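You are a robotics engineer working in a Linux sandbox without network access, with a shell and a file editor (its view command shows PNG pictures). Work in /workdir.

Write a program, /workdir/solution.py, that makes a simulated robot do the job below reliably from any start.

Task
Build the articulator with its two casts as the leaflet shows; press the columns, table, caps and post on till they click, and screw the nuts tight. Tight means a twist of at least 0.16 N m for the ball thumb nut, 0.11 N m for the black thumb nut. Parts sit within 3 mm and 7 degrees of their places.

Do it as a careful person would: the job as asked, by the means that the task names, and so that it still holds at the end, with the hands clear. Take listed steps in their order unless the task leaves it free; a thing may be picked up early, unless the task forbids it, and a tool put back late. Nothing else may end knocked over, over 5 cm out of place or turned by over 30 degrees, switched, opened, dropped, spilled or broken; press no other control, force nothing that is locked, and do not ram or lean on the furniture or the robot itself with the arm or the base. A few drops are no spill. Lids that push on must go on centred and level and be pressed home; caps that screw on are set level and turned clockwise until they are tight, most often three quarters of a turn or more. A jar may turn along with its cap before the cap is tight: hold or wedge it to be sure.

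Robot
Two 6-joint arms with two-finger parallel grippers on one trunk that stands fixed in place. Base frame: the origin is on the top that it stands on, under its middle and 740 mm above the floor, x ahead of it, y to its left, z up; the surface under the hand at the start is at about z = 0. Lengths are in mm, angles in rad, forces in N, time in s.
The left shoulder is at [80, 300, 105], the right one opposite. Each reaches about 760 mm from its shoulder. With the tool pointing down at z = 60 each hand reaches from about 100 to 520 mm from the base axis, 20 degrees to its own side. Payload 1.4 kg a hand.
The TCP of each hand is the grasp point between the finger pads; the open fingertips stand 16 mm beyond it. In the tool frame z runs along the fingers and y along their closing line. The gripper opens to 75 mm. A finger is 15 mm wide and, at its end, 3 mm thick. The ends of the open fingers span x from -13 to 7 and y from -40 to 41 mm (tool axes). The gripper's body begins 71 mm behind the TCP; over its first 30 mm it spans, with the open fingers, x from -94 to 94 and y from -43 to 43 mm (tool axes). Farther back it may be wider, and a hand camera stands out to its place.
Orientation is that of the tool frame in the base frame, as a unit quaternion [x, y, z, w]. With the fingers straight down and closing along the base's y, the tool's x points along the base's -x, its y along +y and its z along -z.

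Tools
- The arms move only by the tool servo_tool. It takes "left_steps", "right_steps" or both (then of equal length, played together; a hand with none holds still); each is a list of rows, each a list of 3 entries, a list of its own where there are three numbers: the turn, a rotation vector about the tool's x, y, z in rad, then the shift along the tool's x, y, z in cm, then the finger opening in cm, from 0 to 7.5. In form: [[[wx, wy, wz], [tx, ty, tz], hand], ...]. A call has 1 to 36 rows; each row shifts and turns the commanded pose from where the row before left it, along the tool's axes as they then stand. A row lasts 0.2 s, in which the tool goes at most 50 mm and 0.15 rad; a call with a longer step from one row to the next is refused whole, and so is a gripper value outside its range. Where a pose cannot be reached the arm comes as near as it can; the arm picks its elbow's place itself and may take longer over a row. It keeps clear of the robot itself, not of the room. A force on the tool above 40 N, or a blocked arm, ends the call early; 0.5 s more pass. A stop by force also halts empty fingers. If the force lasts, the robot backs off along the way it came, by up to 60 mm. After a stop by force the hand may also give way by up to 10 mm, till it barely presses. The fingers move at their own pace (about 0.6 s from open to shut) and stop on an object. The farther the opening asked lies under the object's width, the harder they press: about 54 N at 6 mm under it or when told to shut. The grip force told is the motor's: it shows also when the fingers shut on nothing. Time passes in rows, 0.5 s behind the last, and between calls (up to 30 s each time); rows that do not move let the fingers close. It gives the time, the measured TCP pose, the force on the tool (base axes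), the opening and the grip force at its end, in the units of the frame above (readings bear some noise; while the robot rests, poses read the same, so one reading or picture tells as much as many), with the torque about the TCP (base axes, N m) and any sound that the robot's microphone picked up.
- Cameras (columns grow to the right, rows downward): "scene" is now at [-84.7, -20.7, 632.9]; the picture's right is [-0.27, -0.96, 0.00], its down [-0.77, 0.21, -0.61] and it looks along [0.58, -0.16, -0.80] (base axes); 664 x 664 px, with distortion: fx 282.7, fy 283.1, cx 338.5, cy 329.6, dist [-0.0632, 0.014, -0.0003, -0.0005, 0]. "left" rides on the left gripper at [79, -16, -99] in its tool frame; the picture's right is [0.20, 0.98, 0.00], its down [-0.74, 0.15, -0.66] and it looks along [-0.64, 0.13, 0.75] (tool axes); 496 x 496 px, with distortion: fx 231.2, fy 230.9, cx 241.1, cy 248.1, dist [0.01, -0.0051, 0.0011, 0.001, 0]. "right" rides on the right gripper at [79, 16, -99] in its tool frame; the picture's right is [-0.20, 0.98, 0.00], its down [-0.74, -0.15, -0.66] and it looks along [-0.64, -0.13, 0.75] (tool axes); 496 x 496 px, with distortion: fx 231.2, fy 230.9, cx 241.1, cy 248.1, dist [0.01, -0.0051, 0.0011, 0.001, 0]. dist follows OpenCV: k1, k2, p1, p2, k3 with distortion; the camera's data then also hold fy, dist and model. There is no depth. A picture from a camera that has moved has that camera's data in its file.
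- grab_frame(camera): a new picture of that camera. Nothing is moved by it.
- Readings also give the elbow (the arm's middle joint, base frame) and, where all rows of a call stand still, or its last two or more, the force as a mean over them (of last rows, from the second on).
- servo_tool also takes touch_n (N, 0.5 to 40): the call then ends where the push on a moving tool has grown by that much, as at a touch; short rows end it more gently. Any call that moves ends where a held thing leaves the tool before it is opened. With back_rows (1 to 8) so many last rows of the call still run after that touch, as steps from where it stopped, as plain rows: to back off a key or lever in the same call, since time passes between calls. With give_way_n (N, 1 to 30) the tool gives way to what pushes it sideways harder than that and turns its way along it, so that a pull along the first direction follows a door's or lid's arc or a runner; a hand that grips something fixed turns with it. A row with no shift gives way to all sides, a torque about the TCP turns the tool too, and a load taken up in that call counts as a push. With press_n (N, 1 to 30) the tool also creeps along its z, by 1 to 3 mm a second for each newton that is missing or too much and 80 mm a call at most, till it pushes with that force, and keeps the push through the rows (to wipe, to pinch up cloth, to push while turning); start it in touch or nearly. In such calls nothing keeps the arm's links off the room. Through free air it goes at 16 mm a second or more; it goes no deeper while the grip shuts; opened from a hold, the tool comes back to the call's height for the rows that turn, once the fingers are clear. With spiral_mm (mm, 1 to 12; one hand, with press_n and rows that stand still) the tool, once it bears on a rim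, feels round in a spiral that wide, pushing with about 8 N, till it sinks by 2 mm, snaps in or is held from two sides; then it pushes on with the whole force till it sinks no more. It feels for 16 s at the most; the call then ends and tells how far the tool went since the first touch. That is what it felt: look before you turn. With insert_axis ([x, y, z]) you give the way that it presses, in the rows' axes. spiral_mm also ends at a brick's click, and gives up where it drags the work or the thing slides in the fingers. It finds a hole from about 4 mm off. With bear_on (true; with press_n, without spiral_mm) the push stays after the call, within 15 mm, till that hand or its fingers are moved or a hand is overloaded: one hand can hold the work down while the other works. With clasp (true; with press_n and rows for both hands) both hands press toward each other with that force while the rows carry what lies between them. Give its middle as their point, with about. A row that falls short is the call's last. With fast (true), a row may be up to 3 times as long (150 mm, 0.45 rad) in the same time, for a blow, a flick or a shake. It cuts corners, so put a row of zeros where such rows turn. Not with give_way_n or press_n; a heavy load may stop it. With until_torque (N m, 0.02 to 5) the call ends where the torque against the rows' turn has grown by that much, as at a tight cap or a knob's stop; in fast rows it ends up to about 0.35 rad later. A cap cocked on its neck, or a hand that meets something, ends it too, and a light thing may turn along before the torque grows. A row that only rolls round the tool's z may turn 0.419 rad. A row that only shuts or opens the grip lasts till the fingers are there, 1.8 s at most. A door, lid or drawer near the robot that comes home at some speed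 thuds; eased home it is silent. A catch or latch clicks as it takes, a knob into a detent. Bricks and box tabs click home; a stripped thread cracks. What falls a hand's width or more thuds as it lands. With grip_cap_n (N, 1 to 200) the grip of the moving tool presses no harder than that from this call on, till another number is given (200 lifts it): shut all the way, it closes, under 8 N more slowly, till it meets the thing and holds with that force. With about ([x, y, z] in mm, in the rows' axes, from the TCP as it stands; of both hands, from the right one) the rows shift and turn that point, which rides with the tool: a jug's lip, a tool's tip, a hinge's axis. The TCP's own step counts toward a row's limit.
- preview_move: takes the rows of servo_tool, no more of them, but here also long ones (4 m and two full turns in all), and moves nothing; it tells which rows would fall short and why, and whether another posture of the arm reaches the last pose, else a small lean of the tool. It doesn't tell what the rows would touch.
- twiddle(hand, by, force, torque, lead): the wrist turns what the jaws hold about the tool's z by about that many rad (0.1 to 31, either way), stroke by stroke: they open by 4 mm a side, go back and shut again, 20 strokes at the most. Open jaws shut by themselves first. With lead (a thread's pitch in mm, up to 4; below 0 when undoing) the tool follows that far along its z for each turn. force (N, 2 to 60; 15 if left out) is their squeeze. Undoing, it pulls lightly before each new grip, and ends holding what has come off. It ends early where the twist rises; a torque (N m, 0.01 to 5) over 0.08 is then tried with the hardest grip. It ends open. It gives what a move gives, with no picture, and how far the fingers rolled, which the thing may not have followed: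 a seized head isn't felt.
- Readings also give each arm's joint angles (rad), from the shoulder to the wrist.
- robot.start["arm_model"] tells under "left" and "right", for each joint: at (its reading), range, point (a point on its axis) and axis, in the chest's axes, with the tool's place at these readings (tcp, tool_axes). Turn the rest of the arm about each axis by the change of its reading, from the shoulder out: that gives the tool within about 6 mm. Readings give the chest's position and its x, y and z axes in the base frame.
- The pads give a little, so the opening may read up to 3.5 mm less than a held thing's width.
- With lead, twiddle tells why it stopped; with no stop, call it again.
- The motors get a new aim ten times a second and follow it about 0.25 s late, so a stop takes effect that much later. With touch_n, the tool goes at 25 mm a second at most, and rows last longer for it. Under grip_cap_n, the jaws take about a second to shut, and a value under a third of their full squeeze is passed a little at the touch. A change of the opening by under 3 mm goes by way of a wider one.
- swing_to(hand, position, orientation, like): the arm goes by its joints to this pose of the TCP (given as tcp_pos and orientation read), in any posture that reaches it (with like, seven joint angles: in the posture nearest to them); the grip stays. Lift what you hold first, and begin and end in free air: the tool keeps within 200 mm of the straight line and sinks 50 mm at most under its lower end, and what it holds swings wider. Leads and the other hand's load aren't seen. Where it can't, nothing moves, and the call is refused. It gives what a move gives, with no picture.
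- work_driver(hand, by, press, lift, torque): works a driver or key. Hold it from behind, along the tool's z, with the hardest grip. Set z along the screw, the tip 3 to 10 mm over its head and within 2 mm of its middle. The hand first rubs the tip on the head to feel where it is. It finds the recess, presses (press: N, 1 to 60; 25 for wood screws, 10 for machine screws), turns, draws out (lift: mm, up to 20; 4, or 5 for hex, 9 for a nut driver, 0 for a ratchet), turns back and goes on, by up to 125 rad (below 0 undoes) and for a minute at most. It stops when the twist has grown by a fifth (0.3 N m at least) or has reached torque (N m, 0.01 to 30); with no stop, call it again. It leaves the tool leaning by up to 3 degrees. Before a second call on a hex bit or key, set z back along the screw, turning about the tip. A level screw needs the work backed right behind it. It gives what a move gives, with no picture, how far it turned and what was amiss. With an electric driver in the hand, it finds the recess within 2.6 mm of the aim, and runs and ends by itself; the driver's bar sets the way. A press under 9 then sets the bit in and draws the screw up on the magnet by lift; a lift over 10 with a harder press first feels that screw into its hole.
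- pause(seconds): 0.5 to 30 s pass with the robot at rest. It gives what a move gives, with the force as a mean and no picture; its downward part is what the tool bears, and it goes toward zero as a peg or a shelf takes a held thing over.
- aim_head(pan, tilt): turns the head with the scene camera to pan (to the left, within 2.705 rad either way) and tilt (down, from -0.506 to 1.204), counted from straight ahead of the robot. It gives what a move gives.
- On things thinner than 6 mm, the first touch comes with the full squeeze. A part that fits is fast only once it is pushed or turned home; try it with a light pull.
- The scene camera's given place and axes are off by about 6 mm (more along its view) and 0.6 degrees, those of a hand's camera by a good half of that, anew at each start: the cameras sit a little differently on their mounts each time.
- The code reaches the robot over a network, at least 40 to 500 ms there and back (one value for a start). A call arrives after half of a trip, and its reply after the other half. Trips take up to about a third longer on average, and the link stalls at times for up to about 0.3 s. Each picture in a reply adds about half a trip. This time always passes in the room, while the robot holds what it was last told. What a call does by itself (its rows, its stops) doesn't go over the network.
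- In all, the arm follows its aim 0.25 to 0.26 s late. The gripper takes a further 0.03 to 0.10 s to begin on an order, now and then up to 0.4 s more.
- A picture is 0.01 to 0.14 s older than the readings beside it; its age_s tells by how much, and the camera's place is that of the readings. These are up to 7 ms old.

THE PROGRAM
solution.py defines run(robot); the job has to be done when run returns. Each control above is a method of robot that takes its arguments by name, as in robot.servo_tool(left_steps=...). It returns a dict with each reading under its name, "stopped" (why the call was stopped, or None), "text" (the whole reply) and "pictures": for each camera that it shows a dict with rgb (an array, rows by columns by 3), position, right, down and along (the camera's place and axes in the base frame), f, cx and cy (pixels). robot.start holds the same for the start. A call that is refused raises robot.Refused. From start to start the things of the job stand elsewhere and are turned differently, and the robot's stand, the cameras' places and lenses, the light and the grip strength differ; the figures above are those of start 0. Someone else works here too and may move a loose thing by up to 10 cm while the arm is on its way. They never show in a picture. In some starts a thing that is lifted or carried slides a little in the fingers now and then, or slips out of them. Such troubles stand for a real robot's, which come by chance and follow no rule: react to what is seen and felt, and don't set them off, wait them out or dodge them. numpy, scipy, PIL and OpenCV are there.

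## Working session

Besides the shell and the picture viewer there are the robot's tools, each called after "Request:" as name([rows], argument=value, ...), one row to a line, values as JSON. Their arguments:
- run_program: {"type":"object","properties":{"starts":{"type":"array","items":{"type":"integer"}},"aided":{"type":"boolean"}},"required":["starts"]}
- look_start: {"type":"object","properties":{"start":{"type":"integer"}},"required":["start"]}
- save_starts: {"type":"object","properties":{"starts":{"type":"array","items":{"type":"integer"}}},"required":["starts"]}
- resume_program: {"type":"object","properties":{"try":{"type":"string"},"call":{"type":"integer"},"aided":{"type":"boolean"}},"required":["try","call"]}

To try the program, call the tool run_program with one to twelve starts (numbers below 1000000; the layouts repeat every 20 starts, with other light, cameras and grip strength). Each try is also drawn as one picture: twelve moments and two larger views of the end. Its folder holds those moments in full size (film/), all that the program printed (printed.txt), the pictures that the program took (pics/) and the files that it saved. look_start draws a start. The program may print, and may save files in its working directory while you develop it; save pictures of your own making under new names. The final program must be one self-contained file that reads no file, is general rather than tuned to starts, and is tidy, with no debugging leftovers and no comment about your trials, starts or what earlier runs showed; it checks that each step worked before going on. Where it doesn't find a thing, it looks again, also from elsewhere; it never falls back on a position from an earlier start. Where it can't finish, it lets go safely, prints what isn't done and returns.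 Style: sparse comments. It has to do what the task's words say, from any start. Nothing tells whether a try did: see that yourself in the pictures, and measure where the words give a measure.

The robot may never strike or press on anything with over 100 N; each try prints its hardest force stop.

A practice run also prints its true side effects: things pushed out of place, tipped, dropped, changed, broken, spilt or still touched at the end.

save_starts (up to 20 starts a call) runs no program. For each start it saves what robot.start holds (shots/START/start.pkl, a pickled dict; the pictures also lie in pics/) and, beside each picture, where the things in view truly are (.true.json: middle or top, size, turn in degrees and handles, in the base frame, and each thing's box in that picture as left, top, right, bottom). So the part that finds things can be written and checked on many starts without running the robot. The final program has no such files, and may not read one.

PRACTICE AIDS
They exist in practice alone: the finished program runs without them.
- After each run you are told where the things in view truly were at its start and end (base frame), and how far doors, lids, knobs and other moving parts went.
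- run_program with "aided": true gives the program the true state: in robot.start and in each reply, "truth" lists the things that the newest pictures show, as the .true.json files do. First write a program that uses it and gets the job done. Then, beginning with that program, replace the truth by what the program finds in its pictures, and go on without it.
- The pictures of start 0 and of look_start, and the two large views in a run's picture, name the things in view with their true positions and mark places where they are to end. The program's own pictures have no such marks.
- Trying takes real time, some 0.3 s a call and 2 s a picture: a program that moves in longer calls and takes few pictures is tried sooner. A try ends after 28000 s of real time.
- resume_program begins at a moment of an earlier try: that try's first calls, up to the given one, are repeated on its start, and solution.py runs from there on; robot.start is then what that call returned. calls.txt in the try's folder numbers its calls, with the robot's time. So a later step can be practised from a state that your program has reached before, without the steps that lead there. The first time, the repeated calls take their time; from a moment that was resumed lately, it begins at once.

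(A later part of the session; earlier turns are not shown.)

```bash
cd /workdir; cat src/f_view.py src/g_arms.py
```

```text
# ---------------------------------------------------------------- fitting pictures

Edges = namedtuple('Edges', 'pixel normal length move outward')
Match = namedtuple('Match', 'edge length tint share')


def weighted(matches):
    matches = list(matches)
    return sum(m.edge * m.length for m in matches) / max(sum(m.length for m in matches), 1)


def matched(match):
    return match is not None and match.edge > .62 and match.tint > .3


def telling(match):
    """Whether enough of a thing should show to say that it is not there."""
    return match is not None and match.share > .45 and match.length > 70


class View:
    """Fits the things to one picture and so corrects the world."""

    def __init__(self, world, camera, data):
        self.world, self.picture, self.hand = world, Picture(data), camera if camera in HANDS else None
        self.camera, self.matches = camera + ' camera' if self.hand else camera, {}
        if self.hand:
            world.follow(camera, self.picture.told @ inv(world.mounts[camera]), world.q[camera])
        elif not world.known(camera):
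            world.put(camera, None, self.picture.told, (4, 4, 4, .006, .006, .006))
        self.arms = [(world.limbs(hand), np.eye(4), 5) for hand in HANDS if hand != camera]
        self.balance()

    def balance(self):
        """Sets the picture's colours right by the board."""
        if self.world.known('board'):
            points = carry(self.world.at('board'), BOARD.skin[0][BOARD.skin[1][:, 2] > .9][::4])
            points = points[self.clear(points)]
            if len(points) > 12:
                self.picture.balance(BOARD_COLOUR / np.median(self.picture.sample(self.pixels(points)), axis=0))

    def pixels(self, points):
        return self.picture.project(carry(inv(self.world.at(self.camera)), points))

    def clear(self, points, without=None):
        """Which of the points the camera sees."""
        world, C = self.world, self.world.at(self.camera)
        local = carry(inv(C), points)
        seen = (local[:, 2] > 25) & (np.hypot(local[:, 0], local[:, 1]) < 1.75 * local[:, 2])
        seen &= self.picture.inside(self.picture.project(local))
        blockers = [(world.shape(n), world.at(n), -.25) for n in world.things() if n not in ('board', without)]
        blockers += [(world.shape(h), world.at(h), 1.2 if h == self.hand else 8) for h in HANDS if h != without]
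        for shape, T, margin in blockers + self.arms:
            i, back = np.flatnonzero(seen), inv(T)
            if len(i):
                seen[i] = ~shape.hides(carry(back, C[:3, 3]), carry(back, points[i]), margin)
        return seen

    def visible(self, names):
        """For each thing the edge samples and skin samples that should show, and their share of all."""
        world, eye, samples, points = self.world, self.world.at(self.camera)[:3, 3], [], [np.empty((0, 3))]
        for name in names:
            T, shape = world.at(name), world.shape(name)
            near = carry(inv(T), eye)
            skin = np.flatnonzero((unit(near - shape.skin[0]) * shape.skin[1]).sum(1) > .35)
            samples += [shape.showing(near), skin[:0] if name in HANDS + ('board',) else skin[::len(skin) // 120 + 1]]
            points += [carry(T, shape.point[samples[-2]]), carry(T, shape.skin[0][samples[-1]])]
        seen = self.clear(np.concatenate(points), self.hand if self.hand in names else None)
        seen = np.split(seen, np.cumsum([len(i) for i in samples]))
        return {name: (samples[2 * k][seen[2 * k]], samples[2 * k + 1][seen[2 * k + 1]], seen[2 * k].mean())
                for k, name in enumerate(names) if seen[2 * k].sum() >= 12}

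    def motion(self, T, local):
        """Pixels of a thing's points, and how they move with a step of its pose T (camera axes)."""
        points = carry(T, local)
        pixel = self.picture.project(points)
        slope = (self.picture.project(points[:, None] + .1 * np.eye(3)) - pixel[:, None]).transpose(0, 2, 1) * 10
        return pixel, np.concatenate([slope, cross((points - T[:3, 3])[:, None], slope)], 2)

    def edges(self, shape, T, index):
        pixel, move = self.motion(T, shape.point[index])
        along, outward = (np.einsum('nij,nj->ni', move[:, :, :3], v @ T[:3, :3].T)
                          for v in (shape.step[index], unit(shape.n1[index] + shape.n2[index])))
        normal = unit(along[:, ::-1] * (1, -1))
        return Edges(pixel, normal, np.minimum(np.linalg.norm(along, axis=1), 4), move, (outward * normal).sum(1))

    def search(self, shown, cover, chance):
        """A beam search along the directions in which the things' place in the picture is least sure.
        Returns the step of the states and what stays of their covariance, or None where they are sure."""
        world, lines, skins = self.world, [], []
        values, vectors = np.linalg.eigh(cover)
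        root = vectors * np.sqrt(np.maximum(values, 0))
        for name, (index, skin, _) in shown.items():
            (T, J), shape = world.relative(name, self.camera), world.shape(name)
            edges, (spots, shift) = self.edges(shape, T, index), self.motion(T, shape.skin[0][skin])
            lines.append((edges.pixel, edges.normal, edges.length, edges.move @ (J @ root)))
            skins.append((spots, shape.skin[2][skin], shift @ (J @ root)))
        lines, skins = ([np.concatenate(c) for c in zip(*rows)] for rows in (lines, skins))
        pixel, normal, length, move = (c[np.random.default_rng(0).permutation(len(c))[:300]] for c in lines)
        spots, colours, shift = (c[np.random.default_rng(0).permutation(len(c))[:120]] for c in skins)
        across = np.einsum('ni,nik->nk', normal, move) * np.sqrt(length / length.sum())[:, None]
        sizes, ways = (part[:7] for part in np.linalg.svd(across, full_matrices=False)[1:])
        if sizes[0] < .9:
            return None
        move, shift = ((m @ ways.T).reshape(-1, len(ways)).T.astype(np.float32) for m in (move, shift))
        best, width = np.zeros((1, len(ways))), np.full(len(ways), 1.1)
        for blur, keep in ((6, 200), (6, 200), (3, 150), (3, 100), (1.5, 40), (1.5, 10), (1.5, 1)):
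            if sizes[0] > 1.2 * blur or blur < 2:
                count = int(np.clip(np.prod(np.maximum(3 * sizes / blur, 1)) * 6, 300, 3500))
                trials = np.r_[best, best[chance.integers(len(best), size=count)] + chance.normal(size=(count, len(ways))) * width]
                score = self.picture.edge_score(pixel + (trials @ move).reshape(len(trials), -1, 2), normal, length, blur)
                score += .4 * self.picture.tint_score(spots + (trials @ shift).reshape(len(trials), -1, 2), colours)
                best = trials[np.argsort(.003 * (trials ** 2).sum(1) - score)[:keep]]
                width = np.minimum(.45 * blur / np.maximum(sizes, 1e-6), .5)
        left = np.minimum((.1 * sizes[0] + .5) / np.maximum(sizes, 1e-6), 1)
        taken = root @ (ways * np.sqrt(1 - left ** 2)[:, None]).T
        return root @ (best[0] @ ways), cover - taken @ taken.T

    def measure(self, name, shown, reach):
        """What a thing's edges tell of its pose in the camera's frame: information and pull."""
        (T, J), shape, (index, skin, share) = self.world.relative(name, self.camera), self.world.shape(name), shown
        edges = self.edges(shape, T, index)
        offset, strength, contrast = self.picture.find_edges(edges.pixel, edges.normal, reach)
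        offset = offset + .2 * np.tanh(2 * contrast)
        A = np.c_[np.einsum('ni,nij->nj', edges.normal, edges.move), np.tanh(2 * contrast), edges.outward]
        weight = edges.length * 1.2 * strength ** 2 / (strength ** 2 + 100) / (1 + (offset / (reach / 3.5)) ** 2) ** 2
        H, pull = A.T @ (A * weight[:, None]), A.T @ (weight * offset)
        biases = H[:6, 6:] @ np.linalg.inv(H[6:, 6:] + np.diag([1 / .15 ** 2, 1 / .12 ** 2]))
        H, pull = H[:6, :6] - biases @ H[6:, :6], pull[:6] - biases @ pull[6:]
        grain = .25 * norm(carry(T, shape.middle)) / self.picture.focal[0]
        flaws = np.linalg.inv(np.eye(6) + H * np.square(np.r_[[grain] * 3, [.001 + .5 * grain / shape.radius] * 3]))
        length = edges.length.sum() + 1e-6
        tint = self.picture.tint_score(self.picture.project(carry(T, shape.skin[0][skin])), shape.skin[2][skin])
        match = Match(edges.length @ ((abs(offset) < 1) & (strength > 3)) / length, length, tint if len(skin) else 1., share)
        return J, flaws @ H, flaws @ pull, match

    def fit(self, names, boldness=1.5, seed=0):
        """Updates the world with these things' edges, and returns how well each matched."""
        world, total, chance = self.world, np.zeros(self.world.size), np.random.default_rng(seed)
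        rough, shown = world.cover * boldness, self.visible(names)
        for _ in range(2):
            found = self.search(shown, rough, chance) if shown else None
            if found is None:
                break
            step, rough = found
            world.apply(step)
            total += step
            shown = self.visible(names)
        if not shown:
            return {}
        for reach in (3.5, 3, 2.3, 2):
            found = {name: self.measure(name, samples, reach) for name, samples in shown.items()}
            J = np.concatenate([f[0] for f in found.values()])
            HJ = np.concatenate([f[1] @ f[0] for f in found.values()])
            pull = np.concatenate([f[2] for f in found.values()])
            reachable = world.cover @ J.T
            gain = np.linalg.solve((np.eye(len(J)) + HJ @ reachable).T, reachable.T).T
            step = gain @ (pull + HJ @ total) - total
            world.apply(step)
            total += step
        cover = world.cover - gain @ HJ @ world.cover
        world.cover = (cover + cover.T) / 2
        return {name: f[3] for name, f in found.items()}

    def quality(self, matches):
        """How well the picture matched, leaving out one loose thing that may have been moved."""
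        roots = {name: self.world.root(name) for name in matches}
        rests = [[m for name, m in matches.items() if roots[name] != root] for root in set(roots.values()) - {'board'}]
        return max([weighted(matches.values())] + [weighted(rest) - .08 for rest in rests if sum(m.length for m in rest) > 400])

    def best_fit(self, names, good=.78, least=.6, tries=(1.5, 3, 8)):
        """Fits more boldly till the match is good. A poor match leaves the world as it was."""
        before, best = self.world.save(), None
        for seed, boldness in enumerate(tries):
            self.world.restore(before)
            matches = self.fit(names, boldness, seed)
            if best is None or self.quality(matches) > best[0] + .02:
                best = self.quality(matches), matches, self.world.save()
            if best[0] >= good or not matches:
                break
        self.world.restore(best[2] if best[0] >= least else before)
        return best[1]

    def find_board(self):
        """Finds the place where a rectangle of the board's size covers most of its colour."""
        cell, best = 6, (0, None)
        grid = np.stack(np.meshgrid(np.arange(40, 660, cell), np.arange(-620, 620, cell), -BOARD.low[2], indexing='ij'), -1)[:, :, 0]
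        points = grid.reshape(-1, 3)
        evidence = (self.picture.tint('board')[self.picture.cells(self.pixels(points))] - .25) * self.clear(points)
        offsets = np.stack(np.meshgrid(*[np.arange(-64, 65) * cell] * 2, 0, indexing='ij'), -1)[:, :, 0]
        for yaw in np.arange(-np.pi / 2, np.pi / 2, .025):
            inside = (abs(carry(flat(yaw=-yaw), offsets))[..., :2] < BOARD.high[:2]).all(-1).astype(float)
            score = cv2.filter2D(evidence.reshape(grid.shape[:2]), -1, inside, borderType=cv2.BORDER_CONSTANT) / inside.sum()
            if score.max() > best[0]:
                best = score.max(), flat(*points[score.argmax()], yaw)
        if best[0] > .08:
            self.world.put('board', None, best[1], spread(50, .5, .002, .2))
            self.world.expect('board', self.camera, self.world.relative('board', self.camera)[0], (3, 3, 3, .01, .01, .01))
            self.balance()
        return best[0] > .08

    def guesses(self, name, rest, spots):
        """Likely poses of a thing that rests at one of the spots, by its main colour and its upper edges."""
        shape, picture, floor = self.world.shape(name), self.picture, self.world.at('board')
        core = carry(rest, shape.skin[0])[shape.skin[2] == shape.colour]
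        core = core[np.random.default_rng(0).permutation(len(core))[:36]]
        anchor = core[np.linalg.norm(core - core.mean(0), axis=1).argmin()]
        rim = shape.showing(carry(inv(rest), (0, 0, 1e4)))
        rim = rim[np.random.default_rng(0).permutation(len(rim))[:90]]
        rim, along = carry(rest, shape.point[rim]), unit(shape.step[rim]) @ rest[:3, :3].T
        if TURNS[name] == 0 and abs(rest[2, 2]) > .9:
            anchor, yaws = np.array([0, 0, core[:, 2].mean()]), [0.]
        else:
            yaws = np.arange(0, 2 * np.pi / max(TURNS[name], 1), min(5.5 / shape.radius, .25))
        marks = carry(floor, spots + anchor * UP)
        keep = np.flatnonzero(picture.tint(shape.colour)[picture.cells(self.pixels(marks))] > (.3 if yaws[-1] else .1))
        spots = spots[keep[self.clear(marks[keep])]]
        seen_from, found = inv(self.world.at(self.camera)) @ floor, []
        spots_seen = carry(seen_from, spots).astype(np.float32)
        for yaw in yaws if len(spots) else ():
            swing = flat(yaw=yaw) @ pose(anchor * (-1, -1, 0))

            def pixels(local, where):
                offsets = carry(swing, local) @ seen_from[:3, :3].T
                return picture.project(spots_seen[where, None] + offsets.astype(np.float32))

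            tint = picture.tint(shape.colour)[picture.cells(pixels(core, slice(None)))].mean(1)
            top = np.argsort(-tint)[:300]
            ends = pixels(rim, top)
            normals = (pixels(rim + along, top) - ends)[..., ::-1] * (1, -1)
            score = tint[top] * (picture.edge_score(ends, normals, np.ones(len(rim)), 3) + .1)
            found += [(score[k], pose(spots[top[k]]) @ swing @ rest) for k in np.argsort(-score)[:40]]
        return found

    def crowded(self, name, T):
        """Whether another thing already takes up that place."""
        world, points = self.world, carry(T, self.world.shape(name).cloud[::3])
        return any(world.shape(other).distance(carry(inv(world.at(other)), points), 1) < -3
                   for other in world.things() if other != 'board' and world.root(other) != world.root(name))

    def candidates(self, name, beyond):
        """Where a missing thing may be: in the rack, on the board or, with beyond, beside it."""
        world, shape = self.world, self.world.shape(name)
        if name in PINS:
            taken = [world.relative(pin, 'rack')[0][:3, 3] for pin in PINS if world.known(pin)]
            for T in [flat(0, y) for y in RACK_HOLES] if world.known('rack') else ():
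                if all(norm(p - T[:3, 3]) > 12 for p in taken):
                    yield 'rack', T, spread(.3, .2, .03, 0)
            return
        spots = np.array(list(product(range(-248, 249, 4), range(-448, 449, 4), (0.,))))
        outside = (abs(spots[:, :2]) > BOARD.high[:2]).any(1)
        spots = spots[outside] + BOARD.low[2] * UP if beyond else spots[~outside]
        found, tried = sorted(self.guesses(name, np.eye(4), spots), key=lambda guess: -guess[0]), []
        for score, T in found:
            if len(tried) == 4 or score < max(.65 * found[0][0], .15):
                return
            if all(norm(step[:3]) + norm(step[3:]) * shape.radius > 14 for step in (between(T, other) for other in tried)):
                tried.append(T)
                yield 'board', T, spread(3, .05, .001, min(3 / shape.radius, .15) * bool(TURNS[name]))

    def find(self, names, beyond=False):
        """Looks all over the picture for things that are missing. Of things that look alike, the best
        match is settled first."""
        world, names = self.world, list(names)
        while names:
            before, best = world.save(), (0,)
            for name in names:
                for parent, local, sigma in list(self.candidates(name, beyond)):
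                    world.put(name, parent, local, sigma)
                    if parent == 'rack':
                        world.loosen(name, spread(0, 0, .025, 0), (0, 0, 20))
                    matches = {} if self.crowded(name, world.at(name)) else self.fit(world.family(name))
                    match, edge = matches.get(name), weighted(matches.values())
                    if match and edge > .7 + .1 * beyond and match.tint > .45 and match.share > .4 and not self.crowded(name, world.at(name)):
                        if edge + .5 * match.tint + .3 * match.share > best[0]:
                            best = edge + .5 * match.tint + .3 * match.share, name, world.save(), match
                    world.restore(before)
                    if best[0] > 1.5 and len(names) == 1:
                        break
            if not best[0]:
                return
            world.restore(best[2])
            names.remove(best[1])
            self.matches[best[1]] = best[3]


# ---------------------------------------------------------------- moving

DOWN = np.diag([-1., 1., -1.])
MAST = (np.zeros(3), np.array([-30., 0, 600]), 45)


class Trouble(Exception):
    """A step did not work."""


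def pointing(yaw, pitch):
    """Tool axes with the fingers pitched forward from straight down."""
    return rot(UP * yaw) @ rot((0, -pitch, 0)) @ DOWN


def raised(T, height):
    return pose(T[:3, 3] + height * UP, T[:3, :3])


def above(world, hand, T, height, near=None):
    """The joint readings for a pose over T, pitched forward as far as the arm needs for that height."""
    chain = world.chains[hand]
    side = cross(unit((T[:3, 3] - chain.point[0]) * (1, 1, 0)), UP)
    for pitch in np.arange(0, 1, .06):
        q = world.joints(hand, nudge(T, np.r_[height * UP, pitch * side]), near)
        if chain.room(q) > .04:
            return q
    return None


def from_rod(points, rod):
    a, b, radius = rod
    share = np.clip((points - a) @ (b - a) / ((b - a) @ (b - a)), 0, 1)
    return np.linalg.norm(points - a - share[:, None] * (b - a), axis=1).min(initial=1e3) - radius


class Space:
    """What a hand and its load have to keep clear of: the things, the robot, and all that lies behind the board."""
    FAR = 30.

    def __init__(self, world, hand, gap, load=None, without=(), alone=False, floor=0.):
        self.world, self.hand, self.floor = world, hand, floor
        self.bodies = [(hand_shape(hand, round(gap)), np.eye(4))]
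        if load:
            self.bodies.append((world.shape(load), world.relative(load, hand)[0]))
        self.corners = np.concatenate([carry(T, shape.cloud[::3]) for shape, T in self.bodies[1:]] + [self.bodies[0][0].corners])
        self.things = [(world.shape(n), world.at(n)) for n in world.things() if n not in ('board', load, *without)]
        self.cloud = np.concatenate([np.empty((0, 3))] + [carry(T, shape.cloud) for shape, T in self.things])
        self.sparse = self.cloud[thinned(self.cloud, 12)]
        self.rods = [MAST, world.rods(hand)[0]]
        if not alone:
            other = HANDS[hand == 'left']
            self.rods += world.rods(other) + [(*carry(world.at(other), [(0, 0, -30), (0, 0, -110)]), 100)]
        self.board = world.at('board') if world.known('board') else None

    def clearance(self, q):
        T, joints = self.world.tool(self.hand, q)
        corners = carry(T, self.corners)
        least = min(from_rod(corners, rod) for rod in self.rods)
        for a, b in ((2, 3), (3, 5)):
            least = min(least, from_rod(self.sparse, (joints[a], joints[b], 50)))
        if self.board is not None:
            on_board = carry(inv(self.board), corners)
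            least = min(least, on_board[:, 2].min() - self.floor, BOARD.high[0] + 45 - (on_board[:, 0] * np.sign(self.board[0, 0])).max())
        for shape, local in self.bodies:
            least = shape.distance(carry(inv(T @ local), self.cloud), min(least, self.FAR))
        for shape, place in self.things if least < 6 else ():
            least = shape.distance(carry(inv(place), corners), least)
        return least

    def walk(self, nodes, ends):
        """Joint readings along straight legs with their clearances; None if they come too near something."""
        path, first, last = [(nodes[0], ends[0])], *(self.world.tool(self.hand, q)[0][:3, 3] for q in (nodes[0], nodes[-1]))
        for a, b in zip(nodes, nodes[1:]):
            done = 0
            while done < 1:
                T, J, _ = self.world.chains[self.hand].forward(path[-1][0])
                rate = J @ (b - a)
                step = np.clip(4 + 1.2 * path[-1][1], 6, 40)
                done = min(1, done + 1 / max(norm(rate[:3]) / step, norm(rate[3:]) / min(step / 120, .135), 1e-6))
                q = a + (b - a) * done
                here, clear = self.world.tool(self.hand, q)[0][:3, 3], self.clearance(q)
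                if clear < min(14, ends[0] - 1 + .15 * norm(here - first), ends[1] - 1 + .15 * norm(here - last)):
                    return None
                path.append((q, clear))
        return [q for q, _ in path[1:]]

    def route(self, start, goal):
        """A free way between two postures: straight, else over raised poses, else by chance."""
        world, hand, chance = self.world, self.hand, np.random.default_rng(0)
        ends, heights = [self.clearance(q) for q in (start, goal)], (0, 25, 50, 90, 140)
        out, back = ([[]] + [[above(world, hand, world.tool(hand, q)[0], h, q) for h in sorted({25, top})] for top in heights[1:]]
                     for q in (start, goal))
        ways = [out[i] + back[k][::-1] for i, k in sorted(product(range(5), repeat=2), key=sum)]
        for _ in range(100):
            jitter = [q + chance.normal(size=6) * (.15, .25, .25, .3, .1, .2) - .25 * np.eye(6)[1] for q in (start, goal)]
            ways.append(out[chance.integers(2)] + jitter + back[chance.integers(2)])
        for vias in ways:
            if all(world.chains[hand].room(q) > .03 for q in vias):
                path = self.walk([start, *vias, goal], ends)
                if path is not None:
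                    return path
        raise Trouble(f'no free way for the {hand} hand')


class Arms:
    """Moves the hands to true poses, and keeps track of the commanded ones."""

    def __init__(self, robot, world):
        self.robot, self.world, self.aim = robot, world, dict(world.read)
        self.opening, self.load = dict.fromkeys(HANDS, 75.), dict.fromkeys(HANDS)

    def play(self, hand, path, free=True, **options):
        """Runs rows through the joint readings of path. In free air the next move starts from the readings."""
        poses = [self.aim[hand]] + [self.world.chains[hand].forward(q)[0] for q in path]
        rows = []
        for step in [inv(a) @ b for a, b in zip(poses, poses[1:])] or [np.eye(4)]:
            count = int(max(norm(step[:3, 3]) / 49, norm(rotvec(step)) / .148)) + 1
            turn, shift = rotvec(step) / count, step[:3, 3] / count / 10
            rows += [[turn.tolist(), (rot(-turn * k) @ shift).tolist(), self.opening[hand] / 10] for k in range(count)]
        for i in range(0, len(rows), 36):
            reply = self.robot.servo_tool(**{hand + '_steps': rows[i:i + 36]}, **options)
            self.world.sense(reply)
            if reply['stopped']:
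                break
        self.aim[hand] = self.world.read[hand] if free or reply['stopped'] or 'out of reach' in reply['text'] else poses[-1]
        if self.load[hand] and self.world.gap[hand] < min(grip.width for grip in PARTS[self.load[hand]].grips) - 6:
            name, self.load[hand] = self.load[hand], None
            self.world.forget(name)
            raise Trouble(f'the {name} slipped out of the {hand} hand')
        return reply

    def grip(self, hand, opening, **options):
        self.opening[hand] = float(np.clip(opening, 0, 75))
        return self.play(hand, [], False, **options)

    def trace(self, hand, poses, step):
        """Joint readings along straight lines from the commanded pose through true poses."""
        world = self.world
        q = world.chains[hand].solve(self.aim[hand], world.q[hand])
        path = [world.q[hand] if q is None else q]
        for start, goal in zip([world.tool(hand, path[0])[0], *poses], poses):
            way = between(start, goal)
            count = int(max(norm(way[:3]), 130 * norm(way[3:])) / step) + 1
            for k in range(count):
                path.append(world.joints(hand, nudge(start, way * (k + 1) / count), path[-1]))
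                if world.chains[hand].room(path[-1]) < -.01:
                    raise Trouble(f'out of reach of the {hand} hand')
        return path[1:]

    def line(self, hand, *poses, step=12., **options):
        return self.play(hand, self.trace(hand, poses, step), **options)

    def lift(self, hand, height):
        q = above(self.world, hand, self.world.at(hand), height, self.world.q[hand])
        if q is not None:
            self.line(hand, self.world.tool(hand, q)[0], step=8)

    def travel(self, hand, goal, opening=None, floor=0.):
        """Goes round whatever is in the way to the joint readings goal."""
        if goal is None:
            raise Trouble(f'out of reach of the {hand} hand')
        if opening is not None:
            self.opening[hand] = float(opening)
        for _ in range(3):
            space = Space(self.world, hand, max(self.world.gap[hand], self.opening[hand]), self.load[hand], floor=floor)
            if not self.play(hand, space.route(self.world.q[hand], goal))['stopped']:
                return
        raise Trouble(f'the {hand} hand is blocked')

    def park(self, hand, floor=0.):
        """Draws a hand back to its own side."""
        goal = np.array([-.35, -.15, 1.6, 1.3, np.pi / 2, 0])
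        if abs(self.world.q[hand] - goal).max() > .1:
            self.travel(hand, goal, floor=floor)
```

```bash
cd /workdir; cat src/h_plan.py src/i_eyes.py src/j_job.py
```

```text
# ---------------------------------------------------------------- choosing grips

Stance = namedtuple('Stance', 'cost pose q')
Plan = namedtuple('Plan', 'cost hand grip grasp pick place')
HOVER = 40.


def grasp(grip, way, pitch):
    """The hand's pose in a part's frame."""
    R, x = pointing(way - np.pi / 2, pitch), 3.5 * np.sin(pitch)
    return pose((grip.x, grip.y, grip.low + (6.2 - x) * abs(np.sin(pitch))) - R @ (x, 0, 16.3), R)


def alike(T, turns):
    """The poses in which a part looks as it does at T."""
    return [T @ flat(yaw=2 * np.pi * k / (turns or 24)) for k in range(turns or 24)]


def nearest(T, turns, like):
    """Of the poses in which a part looks as it does at T, the one nearest to like."""
    yaw = yaw_of(inv(T) @ like)
    return T @ flat(yaw=np.round(yaw * turns / (2 * np.pi)) * 2 * np.pi / turns if turns else yaw)


def stance(space, poses, rise, limit):
    """The cheapest of the hand's poses that is free and in reach, also when raised by rise."""
    world, hand, found, best = space.world, space.hand, [], None
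    chain = world.chains[hand]
    for T in poses:
        q = world.joints(hand, T)
        high = world.joints(hand, raised(T, rise), q) if chain.room(q) > .06 else None
        if chain.room(high) > .03:
            room = min(chain.room(q), chain.room(high))
            found.append((2 * max(.2 - room, 0) + .08 * q[5] ** 2 + .15 * (q[4] - np.pi / 2) ** 2 + max(1.1 - q[2], 0), T, q, high))
    for cost, T, q, high in sorted(found, key=lambda f: f[0]):
        if cost >= limit:
            break
        if space.clearance(q) > .8:
            clear = min(space.clearance(world.joints(hand, raised(T, h), q)) for h in (7, (7 + rise) / 2, rise))
            cost += .06 * max(8 - clear, 0) + .3 * max(3 - clear, 0)
            if clear > 1.2 and cost < limit:
                best, limit = Stance(cost, T, q), cost
    return best


def plan_move(world, name, source, target, rises, upright=False):
    """The best hand and grip for taking a part from one pose to another, or None."""
    part, best, limit = PARTS[name], None, 9.
    moved = norm(source[:3, 3] - world.at(name)[:3, 3]) > 1
    for pitch in np.radians([0] if upright else [0, 8, 16, 24, 32, 40, 48, 56, -8]):
        for hand, grip in product(HANDS, part.grips) if .9 * abs(pitch) < limit else ():
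            taking = Space(world, hand, min(grip.width + 14, 75), without=[name] * moved, alone=True)
            leaving = Space(world, hand, min(grip.width + 8, 75), without=[name], alone=True)
            for way in [np.pi / 2] if grip.way is None else [grip.way, grip.way + np.pi]:
                G, cost = grasp(grip, way, pitch), .9 * abs(pitch) + .15 * part.grips.index(grip)
                place = stance(leaving, [T @ G for T in alike(target, part.turns)], rises[1], limit - cost)
                pick = place and stance(taking, [T @ G for T in alike(source, part.turns)], rises[0], limit - cost - place.cost)
                if pick:
                    best = Plan(cost + place.cost + pick.cost, hand, grip, G, pick, place)
                    limit = best.cost
    return best


def free_spots(world, name):
    """Empty places on the board, the nearest to the base first."""
    board = world.at('board')
    cloud = np.concatenate([carry(world.at(n), world.shape(n).cloud[::3]) for n in world.things() if n not in ('board', name)])
    spots = [board @ flat(x, y) for x, y in product(range(-120, 121, 20), range(-320, 321, 20))]
    spots = [T for T in spots if np.linalg.norm(cloud[:, :2] - T[:2, 3], axis=1).min() > world.shape(name).radius + 20]
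    return sorted(spots, key=lambda T: norm(T[:3, 3] - world.at('base')[:3, 3]))


# ---------------------------------------------------------------- looking

TWINS = ['incisal table', 'black nut']
GREYS = ('white', 'steel', 'black')
STATIONS = [(-75, -250), (-75, -70), (-75, 90), (-75, 260), (35, -140), (35, -300), (35, 20), (35, 200)]


class Eyes:
    """Keeps the world up to date from pictures."""

    def __init__(self, robot, world, arms):
        self.robot, self.world, self.arms, self.fast = robot, world, arms, set()

    def missing(self):
        return [name for name in SHAPES if not self.world.nodes[name].known]

    def look(self, camera, unsure=()):
        """Takes a picture and fits it. Unsure things are fitted after the rest; what is not there is marked missing."""
        world, held = self.world, self.arms.load.get(camera)
        view = View(world, camera, self.robot.grab_frame(camera=camera)['pictures'][camera])
        if view.hand and world.gap[camera] > 45 and not held and world.doubt(view.camera, camera)[:3].max() > .25:
            view.best_fit([camera])
        apart = [kin for name in [*unsure, *filter(None, self.arms.load.values())] for kin in world.family(name)]
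        view.matches = view.best_fit([name for name in world.things() if name not in apart])
        view.balance()
        if held:
            view.matches.update(view.best_fit([held]))
        if view.quality(view.matches) > .6:
            poor = [name for name, match in view.matches.items() if telling(match) and not matched(match)]
            for name in [*unsure, *poor]:
                if world.known(name) and name not in ('board', held, *self.fast):
                    self.check(view, name, name in poor)
        return view

    def check(self, view, name, moved):
        world, before = self.world, self.world.save()
        if moved:
            world.loosen(name, spread(2.5, 1.5 * (world.nodes[name].parent != 'board'), .04 * (name in PINS), .05 * bool(TURNS[name])))
        view.matches.update(view.best_fit(world.family(name)))
        if not matched(view.matches.get(name)):
            world.restore(before)
            if telling(view.matches.get(name)) and view.hand:
                for lost in TWINS if name in TWINS else [name]:
                    if lost == name or world.nodes[lost].parent == 'board':
                        world.forget(lost)
                self.find(view, self.missing())

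    def find(self, view, names, beyond=False):
        """Things of a clear colour go first, so that they are not taken for the grey ones."""
        for name in sorted(names, key=lambda n: (n != 'base', n in PINS, SHAPES[n].colour in GREYS, -SHAPES[n].radius * (n not in PINS))):
            if name in self.missing():
                view.find([n for n in TWINS if n in self.missing()] if name in TWINS else [name], beyond)

    def survey(self, x, y):
        """Looks over the board from high above a place on it."""
        world, arms = self.world, self.arms
        board = nearest(world.at('board'), 2, np.eye(4))
        spot, floor = carry(board, (x, y, 0)), max(SHAPES[name].high[2] for name in self.missing())
        hand = HANDS[int(spot[1] < 0)]
        out = spot - world.chains[hand].point[0]
        arms.park(HANDS[hand == 'left'], floor)
        arms.travel(hand, above(world, hand, pose(spot, pointing(.6 * np.arctan2(out[1], out[0]), 0)), max(floor + 36, 130)), 75, floor)
        return self.look(hand)

    def overview(self):
        for hand in HANDS:
            self.arms.park(hand, max([SHAPES[name].high[2] for name in self.missing()], default=0))
        return self.look('scene')

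    def discover(self):
        """Finds the board and the coloured things from the head, and the rest from the hands."""
        for pan, tilt in ((None, None), (0, 1.05), (-.3, 1.15)):
            if pan is not None:
                self.world.sense(self.robot.aim_head(pan=pan, tilt=tilt))
                self.world.nodes['scene'].known = False
            view = self.overview()
            if view.find_board() and view.find_board() and matched(view.best_fit(['board']).get('board')):
                self.find(view, [n for n in self.missing() if n == 'base' or n not in PINS and SHAPES[n].colour not in GREYS])
                self.world.loosen_alone('board', spread(3, 1, 0, .01))
                for name in self.world.family('board')[1:]:
                    self.world.loosen(name, spread(1.5, 0, 0, .03 * bool(TURNS[name])))
                return self.search(False)
            self.world.nodes['board'].known = False
        raise Trouble('the board was not found')

    def search(self, from_head=True):
        """Looks for what is missing: from the head, then from the hands, at last also beside the board."""
        if self.missing() and from_head:
            self.find(self.overview(), self.missing())
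        for beyond, station in product((False, True), STATIONS):
            if self.missing():
                self.find(self.survey(*station), self.missing(), beyond)
        if self.missing():
            raise Trouble('not found: ' + ', '.join(self.missing()))


# ---------------------------------------------------------------- the job

class Job:
    def __init__(self, robot):
        self.robot, self.world = robot, World(robot.start, SHAPES)
        self.arms = Arms(robot, self.world)
        self.eyes = Eyes(robot, self.world, self.arms)

    def begin(self):
        world, arms = self.world, self.arms
        for hand in HANDS:
            View(world, hand, self.robot.start['pictures'][hand]).best_fit([hand])
            arms.play(hand, [world.q[hand] - np.eye(6)[1] * lift for lift in (.03, .08, .16, .25)])
        self.eyes.discover()

    def seat_of(self, name):
        return self.world.at(PARTS[name].on) @ pose(PARTS[name].seat)

    def miss(self, name, target=None):
        """How far a part is from its seat, or from another target."""
        T = self.world.at(name)
        return between(nearest(self.seat_of(name) if target is None else target, PARTS[name].turns, T), T)

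    def on_peg(self, name):
        if not (self.world.known(name) and self.world.known(PARTS[name].on)):
            return False
        off = self.miss(name)
        return norm(off[:2]) < 2.5 and off[2] < PARTS[name].depth and norm(off[3:]) < .1

    def in_place(self, name):
        if PARTS[name].joint in ('click', 'screw'):
            return name in self.eyes.fast
        return self.on_peg(name) and self.miss(name)[2] < 5

    def plan(self, name, source, target):
        part = PARTS[name]
        return plan_move(self.world, name, source, target, (42 if part.joint == 'pin' else 15, part.depth + 8))

    def reach(self, name, hand, grip, G, like):
        """Brings the open fingers round a part by sight."""
        world, arms, part = self.world, self.arms, PARTS[name]
        arms.park(HANDS[hand == 'left'])

        def goal():
            if not world.known(name) or norm(world.at(name)[:3, 3] - (like @ inv(G))[:3, 3]) > 12:
                raise Trouble(f'the {name} is not where it was')
            return nearest(world.at(name), part.turns, like @ inv(G)) @ G

        clear = part.shape.high[2] - grip.low
        arms.travel(hand, above(world, hand, goal(), max(clear + 12, HOVER)), min(grip.width + 14, 75))
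        world.loosen(name, spread(1, 0, 0, .03 * bool(part.turns)) * (world.nodes[name].parent == 'board'))
        if not matched(self.eyes.look(hand, [name]).matches.get(name)) and world.known(name):
            world.forget(name)
        arms.line(hand, raised(goal(), min(clear + 3, 15)), raised(goal(), 5))
        self.eyes.look(hand)
        arms.line(hand, goal(), step=3)

    def take(self, name, plan):
        world, arms, hand = self.world, self.arms, plan.hand
        self.reach(name, hand, plan.grip, plan.grasp, plan.pick.pose)
        arms.grip(hand, 0)
        if not -4.5 < world.gap[hand] - plan.grip.width < 2:
            world.loosen(name, spread(4, 0, 0, .1 * bool(TURNS[name])))
            raise Trouble(f'missed the {name}')
        self.hold(name, plan)
        arms.lift(hand, 42 if PARTS[name].joint == 'pin' else 15)

    def hold(self, name, plan):
        """The fingers have centred the part and squared it to their pads."""
        world, hand = self.world, plan.hand
        world.attach(name, hand)
        local = world.nodes[name].local
        G = inv(nearest(inv(plan.grasp), PARTS[name].turns, local))
        off = between(inv(G), local)
        centre = np.array([plan.grip.x, plan.grip.y, (plan.grip.low + plan.grip.high) / 2])
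        local = pose(local[:3, 3], rot((0, off[4], 0)) @ G[:3, :3].T)
        local[:3, 3] += carry(world.nodes[name].local, centre) * (1, 0, 1) - carry(local, centre)
        world.put(name, hand, local, np.zeros(6))
        world.loosen(name, (1, .3, .7, .01, .03, .01 * bool(PARTS[name].turns)), centre)
        self.arms.load[hand] = name

    def carrying(self, hand, name, target, like):
        """The hand's pose that brings the held part to target."""
        local = self.world.relative(name, hand)[0]
        return nearest(target, PARTS[name].turns, like @ local) @ inv(local)

    def align(self, hand, name, target, like, height):
        """Brings the held part down to a height over its target by sight. Coming from above keeps the friction the same."""
        world, arms = self.world, self.arms
        arms.travel(hand, above(world, hand, self.carrying(hand, name, target(), like), height + 12))
        world.loosen(name, (1, .1, 1, .002, .03, .002))
        self.eyes.look(hand)
        for again in range(3):
            goal = self.carrying(hand, name, target(), like)
            arms.line(hand, *[raised(goal, height + 6)] * bool(again), raised(goal, height), step=6)
            self.eyes.look(hand)
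            off = self.miss(name, raised(target(), height))
            print('  off', off[:3].round(2), np.degrees(off[3:]).round(2), 'in hand', world.nodes[name].local[:3, 3], np.degrees(tilt_of(world.nodes[name].local)).round(1))
            if norm(off[:2]) < 3.5 and off[2] > -4 and norm(off[3:]) < .04:
                return

    def release(self, hand, name, parent, grip):
        world, arms = self.world, self.arms
        arms.load[hand] = None
        world.attach(name, parent)
        world.loosen(name, spread(.7, 1.5, .02, .02))
        arms.grip(hand, grip.width + 8)
        arms.lift(hand, PARTS[name].shape.high[2] - grip.low + 8)
        self.eyes.look(hand, [name])

    def set_down(self, name, plan, spot):
        arms, hand = self.arms, plan.hand
        self.align(hand, name, lambda: spot, plan.place.pose, 6)
        arms.line(hand, raised(self.carrying(hand, name, spot, plan.place.pose), -1), step=2, free=False)
        self.release(hand, name, 'board', plan.grip)

    def down(self, hand):
        """The way straight down onto the base, in the rows' axes."""
        world = self.world
        q = world.joints(hand, nudge(world.at(hand), np.r_[-5 * world.at('base')[:3, 2], 0, 0, 0]), world.q[hand])
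        return unit((inv(world.read[hand]) @ world.chains[hand].forward(q)[0])[:3, 3]).tolist()

    def fit(self, name, plan):
        world, arms, part, hand = self.world, self.arms, PARTS[name], plan.hand
        self.align(hand, name, lambda: self.seat_of(name), plan.place.pose, part.depth + 7)
        goal = self.carrying(hand, name, self.seat_of(name), plan.place.pose)
        reply = arms.line(hand, raised(goal, part.depth + 2), raised(goal, 2 if part.joint == 'screw' else -4), step=2.5, free=False, touch_n=14)
        print('  lowered', self.miss(name))
        world.loosen('base', spread(.3, 0, 0, .004))
        self.eyes.look(hand)
        print('  seen', self.miss(name))
        if part.joint == 'click' and 'heard' not in reply['text']:
            reply = arms.line(hand, raised(goal, -12), step=2, free=False)
            print('  pressed', self.miss(name))
        arms.line(hand, raised(goal, max(self.miss(name)[2], 0)), step=4, free=False)
        self.release(hand, name, part.on, plan.grip)
        print('  ends', world.nodes[name].local[:3, 3], np.degrees(rotvec(world.nodes[name].local)))
        if part.joint == 'click' and 'heard' in reply['text']:
            self.fasten(name)

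    def fasten(self, name):
        world, part = self.world, PARTS[name]
        world.put(name, part.on, pose(part.seat), spread(.15, .3, .003, 0))
        self.eyes.fast.add(name)

    def twisting(self, name):
        """The hand that can turn farthest about a nut, and its poses from the first to the last of a stroke."""
        world, grip, best = self.world, PARTS[name].grips[0], (None, [])
        for hand in HANDS:
            space, chain, run = Space(world, hand, grip.width + 12, without=[name], alone=True), world.chains[hand], []
            poses = [T @ grasp(grip, np.pi / 2, 0) for T in alike(world.at(name), 0)[::-1]]
            free = [chain.room(q) > .04 and space.clearance(q) > 1 for q in (world.joints(hand, T) for T in poses)]
            for T, ok in list(zip(poses, free)) * 2:
                run = run + [T] if ok else []
                best = (hand, run) if len(run) > len(best[1]) else best
        return best

    def add(self, name):
        world = self.world
        if not (PARTS[name].joint == 'screw' and self.on_peg(name)):
            plan = self.plan(name, world.at(name), self.seat_of(name))
            for spot in free_spots(world, name)[:40] if plan is None else ():
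                first = self.plan(name, spot, self.seat_of(name)) and self.plan(name, world.at(name), spot)
                if first:
                    self.take(name, first)
                    return self.set_down(name, first, spot)
            if plan is None:
                raise Trouble(f'no way to carry the {name}')
            self.take(name, plan)
            return self.fit(name, plan)
        self.screw(name)

    def recover(self):
        for hand in HANDS:
            if not self.arms.load[hand] and self.arms.opening[hand] == 0:
                self.arms.grip(hand, self.world.gap[hand] + 12)
                self.arms.lift(hand, 30)

    def work(self, names, troubles=4):
        while troubles:
            try:
                self.eyes.search()
                name = next((n for n in names if not self.in_place(n)), None)
                if name is None:
                    return
                print(name)
                self.add(name)
            except Trouble as trouble:
                print(trouble)
                troubles -= 1
                self.recover()
```

```bash
cd /workdir; cat dev/wrap.py dev/m4.py dev/build.py dev/lg.sh dev/ov.py
```

```text
# ================================================================ DEV ONLY
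import pickle, os, time, sys, traceback, builtins, glob
from PIL import Image, ImageDraw
np.set_printoptions(precision=2, suppress=True, linewidth=200)
LOG = open('log.txt', 'w', buffering=1)
def log(*a): builtins.print(*a, file=LOG)
def print(*a):
    log(*a)
    if not str(a[0]).startswith(' '): builtins.print(*a)
def short(k):
    out = {}
    for a, v in k.items():
        if a.endswith('_steps'):
            out[a[0]] = f"{len(v)}rows {np.round(10 * np.sum([r[1] for r in v], 0), 1)} {np.round(np.sum([r[0] for r in v], 0), 2)} g{10 * v[-1][2]:.0f}"
        else: out[a] = np.round(v, 2).tolist() if isinstance(v, (list, float)) else v
    return ' '.join(f'{a}={v}' for a, v in out.items())
class Spy:
    def __init__(s, robot):
        s.r, s.start, s.Refused, s.n, s.f = robot, robot.start, robot.Refused, 0, open('calls.pkl', 'wb')
        pickle.dump(robot.start, s.f)
    def __getattr__(s, name):
        def call(**k):
            s.n += 1
            try: r = getattr(s.r, name)(**k)
            except s.Refused as e:
                log(s.n, name, short(k), 'REFUSED', e); pickle.dump((name, k, None), s.f); raise
            pickle.dump((name, k, dict(r)), s.f); s.f.flush()
            if name != 'grab_frame':
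                h = k.get('hand') or ('left' if 'left_steps' in k else 'right')
                extra = [l for l in r['text'].split('\n') if l.strip() and not l.startswith(('left_', 'right_', 'chest', 'head', 'time')) and 'joints allow' not in l]
                log(s.n, f"t{r['time']:.0f}", '' if name == 'servo_tool' else name, short(k), '->', r[h + '_tcp_pos'], 'F', r[h + '_force'], 'M', r[h + '_moment'], 'gap', r[h + '_finger_gap'], r[h + '_gripper_force'], *extra)
            return r
        return call
def overlay(view, S=2, gamma=.75, text=''):
    w = view.world; im = cv2.resize((255 * (view.picture.rgb / 255.) ** gamma).astype(np.uint8), None, fx=S, fy=S, interpolation=cv2.INTER_CUBIC)
    for n, (i, _, _) in (view.visible(w.things()) if w.things() else {}).items():
        e = view.edges(w.shape(n), w.relative(n, view.camera)[0], i)
        for p in (e.pixel + .5) * S - .5: cv2.circle(im, (int(round(p[0])), int(round(p[1]))), 0, (0, 255, 255), -1)
    im = Image.fromarray(im); im = im.rotate(180) if view.hand else im
    ImageDraw.Draw(im).text((5, im.height - 14), text, fill=(255, 255, 0))
    return im
_look = Eyes.look
def look(self, camera, *a, **k):
    t = time.process_time(); v = _look(self, camera, *a, **k); n = self.robot.n
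    focus = [x for x in [*(a[0] if a else ()), self.arms.load.get(camera)] if x]
    log(n, 'LOOK', camera, f'{time.process_time() - t:.1f}s all {weighted(v.matches.values()):.2f}', {x: np.round(m, 2).tolist() for x, m in v.matches.items() if x in focus or not matched(m)})
    os.makedirs('ov', exist_ok=True); overlay(v, text=f'{n} {camera} {focus}').save(f'ov/{n:04d}.jpg', quality=88)
    return v
Eyes.look = look
TRUE = {'base': (310, -85), 'red column': (420, 155), 'blue column': (420, 220), 'cross bar': (230, 55), 'left ball nut': (360, 155), 'right ball nut': (360, 220), 'incisal table': (300, 155), 'black nut': (405, -50),
 'left teal cap': (240, 160), 'right teal cap': (240, 220), 'red cap': (405, -110), 'post': (300, 220), 'green plate': (225, -200), 'lower cast': (230, -297), 'upper cast': (230, -394), 'wax bite': (327, 60), 'orange plate': (320, -240), 'upper frame': (430, -360),
 'left lock pin': (415, -170), 'right lock pin': (415, -210), 'incisal pin': (415, -250), 'rack': (415, -210)}
def prior(w):
    w.put('board', None, flat(305, -85, 8), spread(.3, .05, .0003, .001))
    for n, (x, y) in TRUE.items():
        w.put(n, None, flat(x, y, 8), spread(.5, .05, .04 if 'pin' in n else .001, .005)); w.attach(n, 'board')
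def snapshot(job):
    shapes = {n: x.shape for n, x in job.world.nodes.items()}
    for x in job.world.nodes.values(): x.shape = None
    def plain(o): return {k: v for k, v in vars(o).items() if k not in ('robot', 'world', 'arms', 'eyes')}
    w = dict(vars(job.world)); w['nodes'] = {n: vars(x) for n, x in w['nodes'].items()}; w['chains'] = {n: vars(x) for n, x in w['chains'].items()}
    os.makedirs('snap', exist_ok=True)
    pickle.dump((w, plain(job.arms), plain(job.eyes), plain(job), job.robot.n), open(f'snap/{job.robot.n:04d}.pkl', 'wb'))
    for n, x in job.world.nodes.items(): x.shape = shapes[n]
    log('SNAP', job.robot.n)
def revive(robot, path):
    w, arms, eyes, rest, robot.n = pickle.load(open(path, 'rb'))
    def make(cls, d):
        o = cls.__new__(cls); vars(o).update(d); return o
    w['nodes'] = {n: make(Node, dict(d, shape=SHAPES.get(n))) for n, d in w['nodes'].items()}; w['chains'] = {n: make(Chain, d) for n, d in w['chains'].items()}; w['located'] = {}
    world = make(World, w); A = Arms(robot, world); vars(A).update(arms); E = Eyes(robot, world, A); vars(E).update(eyes)
    return make(Job, dict(rest, robot=robot, world=world, arms=A, eyes=E))
START = int(os.getcwd().rsplit('start', 1)[1]) if 'start' in os.getcwd() else -1
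_add = Job.add
def add(self, name):
    snapshot(self); self.tries = getattr(self, 'tries', {}); self.tries[name] = self.tries.get(name, 0) + 1
    if self.tries[name] > 4: raise RuntimeError('too many tries')
    return _add(self, name)
Job.add = add
_plan = Job.plan
def plan(self, name, *a):
    t = time.process_time(); p = _plan(self, name, *a)
    log(f'  plan {time.process_time() - t:.1f}s', p and f"{p.hand} c{p.cost:.2f} grip{PARTS[name].grips.index(p.grip)} pitch {np.degrees(np.arccos(-p.grasp[2,2])):.0f} yaws {np.degrees(wrap(yaw_of(p.pick.pose)+np.pi)):.0f} {np.degrees(wrap(yaw_of(p.place.pose)+np.pi)):.0f}")
    return p
Job.plan = plan
_find = Eyes.find
def find(self, view, names, *a):
    t = time.process_time(); was = self.missing(); _find(self, view, names, *a); w = self.world
    if was:
        log(f'  FIND {time.process_time() - t:.1f}s', {n: (np.round(w.relative(n, 'board')[0][:2, 3] + (305, -85)).astype(int).tolist(), np.round(view.matches[n], 2).tolist()) for n in was if n not in self.missing()}, 'still', self.missing())
        overlay(view, text='find').save(f'ov/{self.robot.n:04d}f.jpg', quality=88)
Eyes.find = find
def state(job, n):
    w = job.world; B = w.relative('base', 'board')[0]
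    print('  nut', w.nodes[n].local[:3, 3], 'base', B[:2, 3], np.degrees(yaw_of(B)).round(2))
def screw(self, n):
    w, A, E, robot = self.world, self.arms, self.eyes, self.robot
    h, run = self.twisting(n); grip = PARTS[n].grips[0]; G = grasp(grip, np.pi / 2, 0)
    print('  range', h, len(run), [round(np.degrees(wrap(yaw_of(T) + np.pi))) for T in (run[0], run[-1])])
    goal = lambda like: nearest(w.at(n), 0, like @ inv(G)) @ G
    def check():
        w.loosen(n, spread(.1, 1.5, .003, 0)); w.loosen('base', spread(1, 0, 0, .02)); E.look(h, [n]); state(self, n)
    if START % 2 == 0:
        self.reach(n, h, grip, G, run[len(run) // 2])
        for i in range(4):
            r = robot.twiddle(hand=h, by=6.28 * (1 + (i > 0)), force=15, torque=.2, lead=1.0); w.sense(r); A.aim[h] = w.read[h]; A.opening[h] = w.gap[h]
            check(); print('  hand in nut', (inv(w.at(n)) @ w.at(h))[:3, 3])
            A.line(h, goal(run[len(run) // 2]), step=18)
    else:
        run = run[max(len(run) // 2 - 5, 0):][:11]
        self.reach(n, h, grip, G, run[0])
        for i in range(12):
            A.grip(h, 0, grip_cap_n=25)
            poses = [raised(goal(T), -2) for T in run]
            r = A.line(h, *poses, step=18, free=False, until_torque=.25)
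            A.grip(h, grip.width + 10)
            A.line(h, *[goal(T) for T in run[::-1] if wrap(yaw_of(T) - yaw_of(w.at(h))) % (2 * np.pi) < 3], goal(run[0]), step=18)
            check()
            A.line(h, goal(run[0]))
    A.lift(h, 40)
    self.fasten(n)
Job.screw = screw
def run(robot):
    robot = Spy(robot)
    try:
        job = Job(robot); job.begin()
        job.work(list(PARTS)[:4] if START < 6 else list(PARTS)[5:11])
        snapshot(job)
    except Exception:
        print(traceback.format_exc())
import sys,glob
s=''.join(open(f).read() for f in sorted(glob.glob('/workdir/src/[a-z]_*.py')))
if len(sys.argv)>1: s+=open('/workdir/dev/wrap.py').read()+'\n'+open(sys.argv[1]).read()
open('/workdir/solution.py','w').write(s);compile(s,'solution.py','exec');print(len(s.split('\n')),'lines')
#!/bin/bash
# usage: lg.sh run [from-pattern] [to-pattern]
f=/workdir/runs/$1/log.txt
if [ -n "$2" ]; then sed -n "/^$2/,/^${3:-ZZZZ}/p" $f; else cat $f; fi | sed -E 's/  +/ /g; s/\[ /[/g; s/ \]/]/g; s/, /,/g; s/\[-?0\.0? -?0\.0? -?0\.0?\]/0/g' | cut -c1-${W:-260}
import sys
from PIL import Image
# usage: ov.py run cols size x0,y0,x1,y1 n n n
run,cols,size,crop=sys.argv[1],int(sys.argv[2]),int(sys.argv[3]),eval(sys.argv[4])
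import glob
fs=[]
for a in sys.argv[5:]:
    r,n=(a.split(':') if ':' in a else (run,a))
    fs.append(f'/workdir/runs/{r}/ov/{int(n.rstrip("f")):04d}{"f" if n.endswith("f") else ""}.jpg')
ims=[Image.open(f) for f in fs];ims=[i.crop(crop) if crop else i for i in ims]
ims=[i.resize((size,size*i.height//i.width),Image.LANCZOS) for i in ims]
h=max(i.height for i in ims);W=Image.new('RGB',(cols*size,h*((len(ims)+cols-1)//cols)))
for k,i in enumerate(ims): W.paste(i,(k%cols*size,k//cols*h))
W.save('/workdir/pics/a.png')
```

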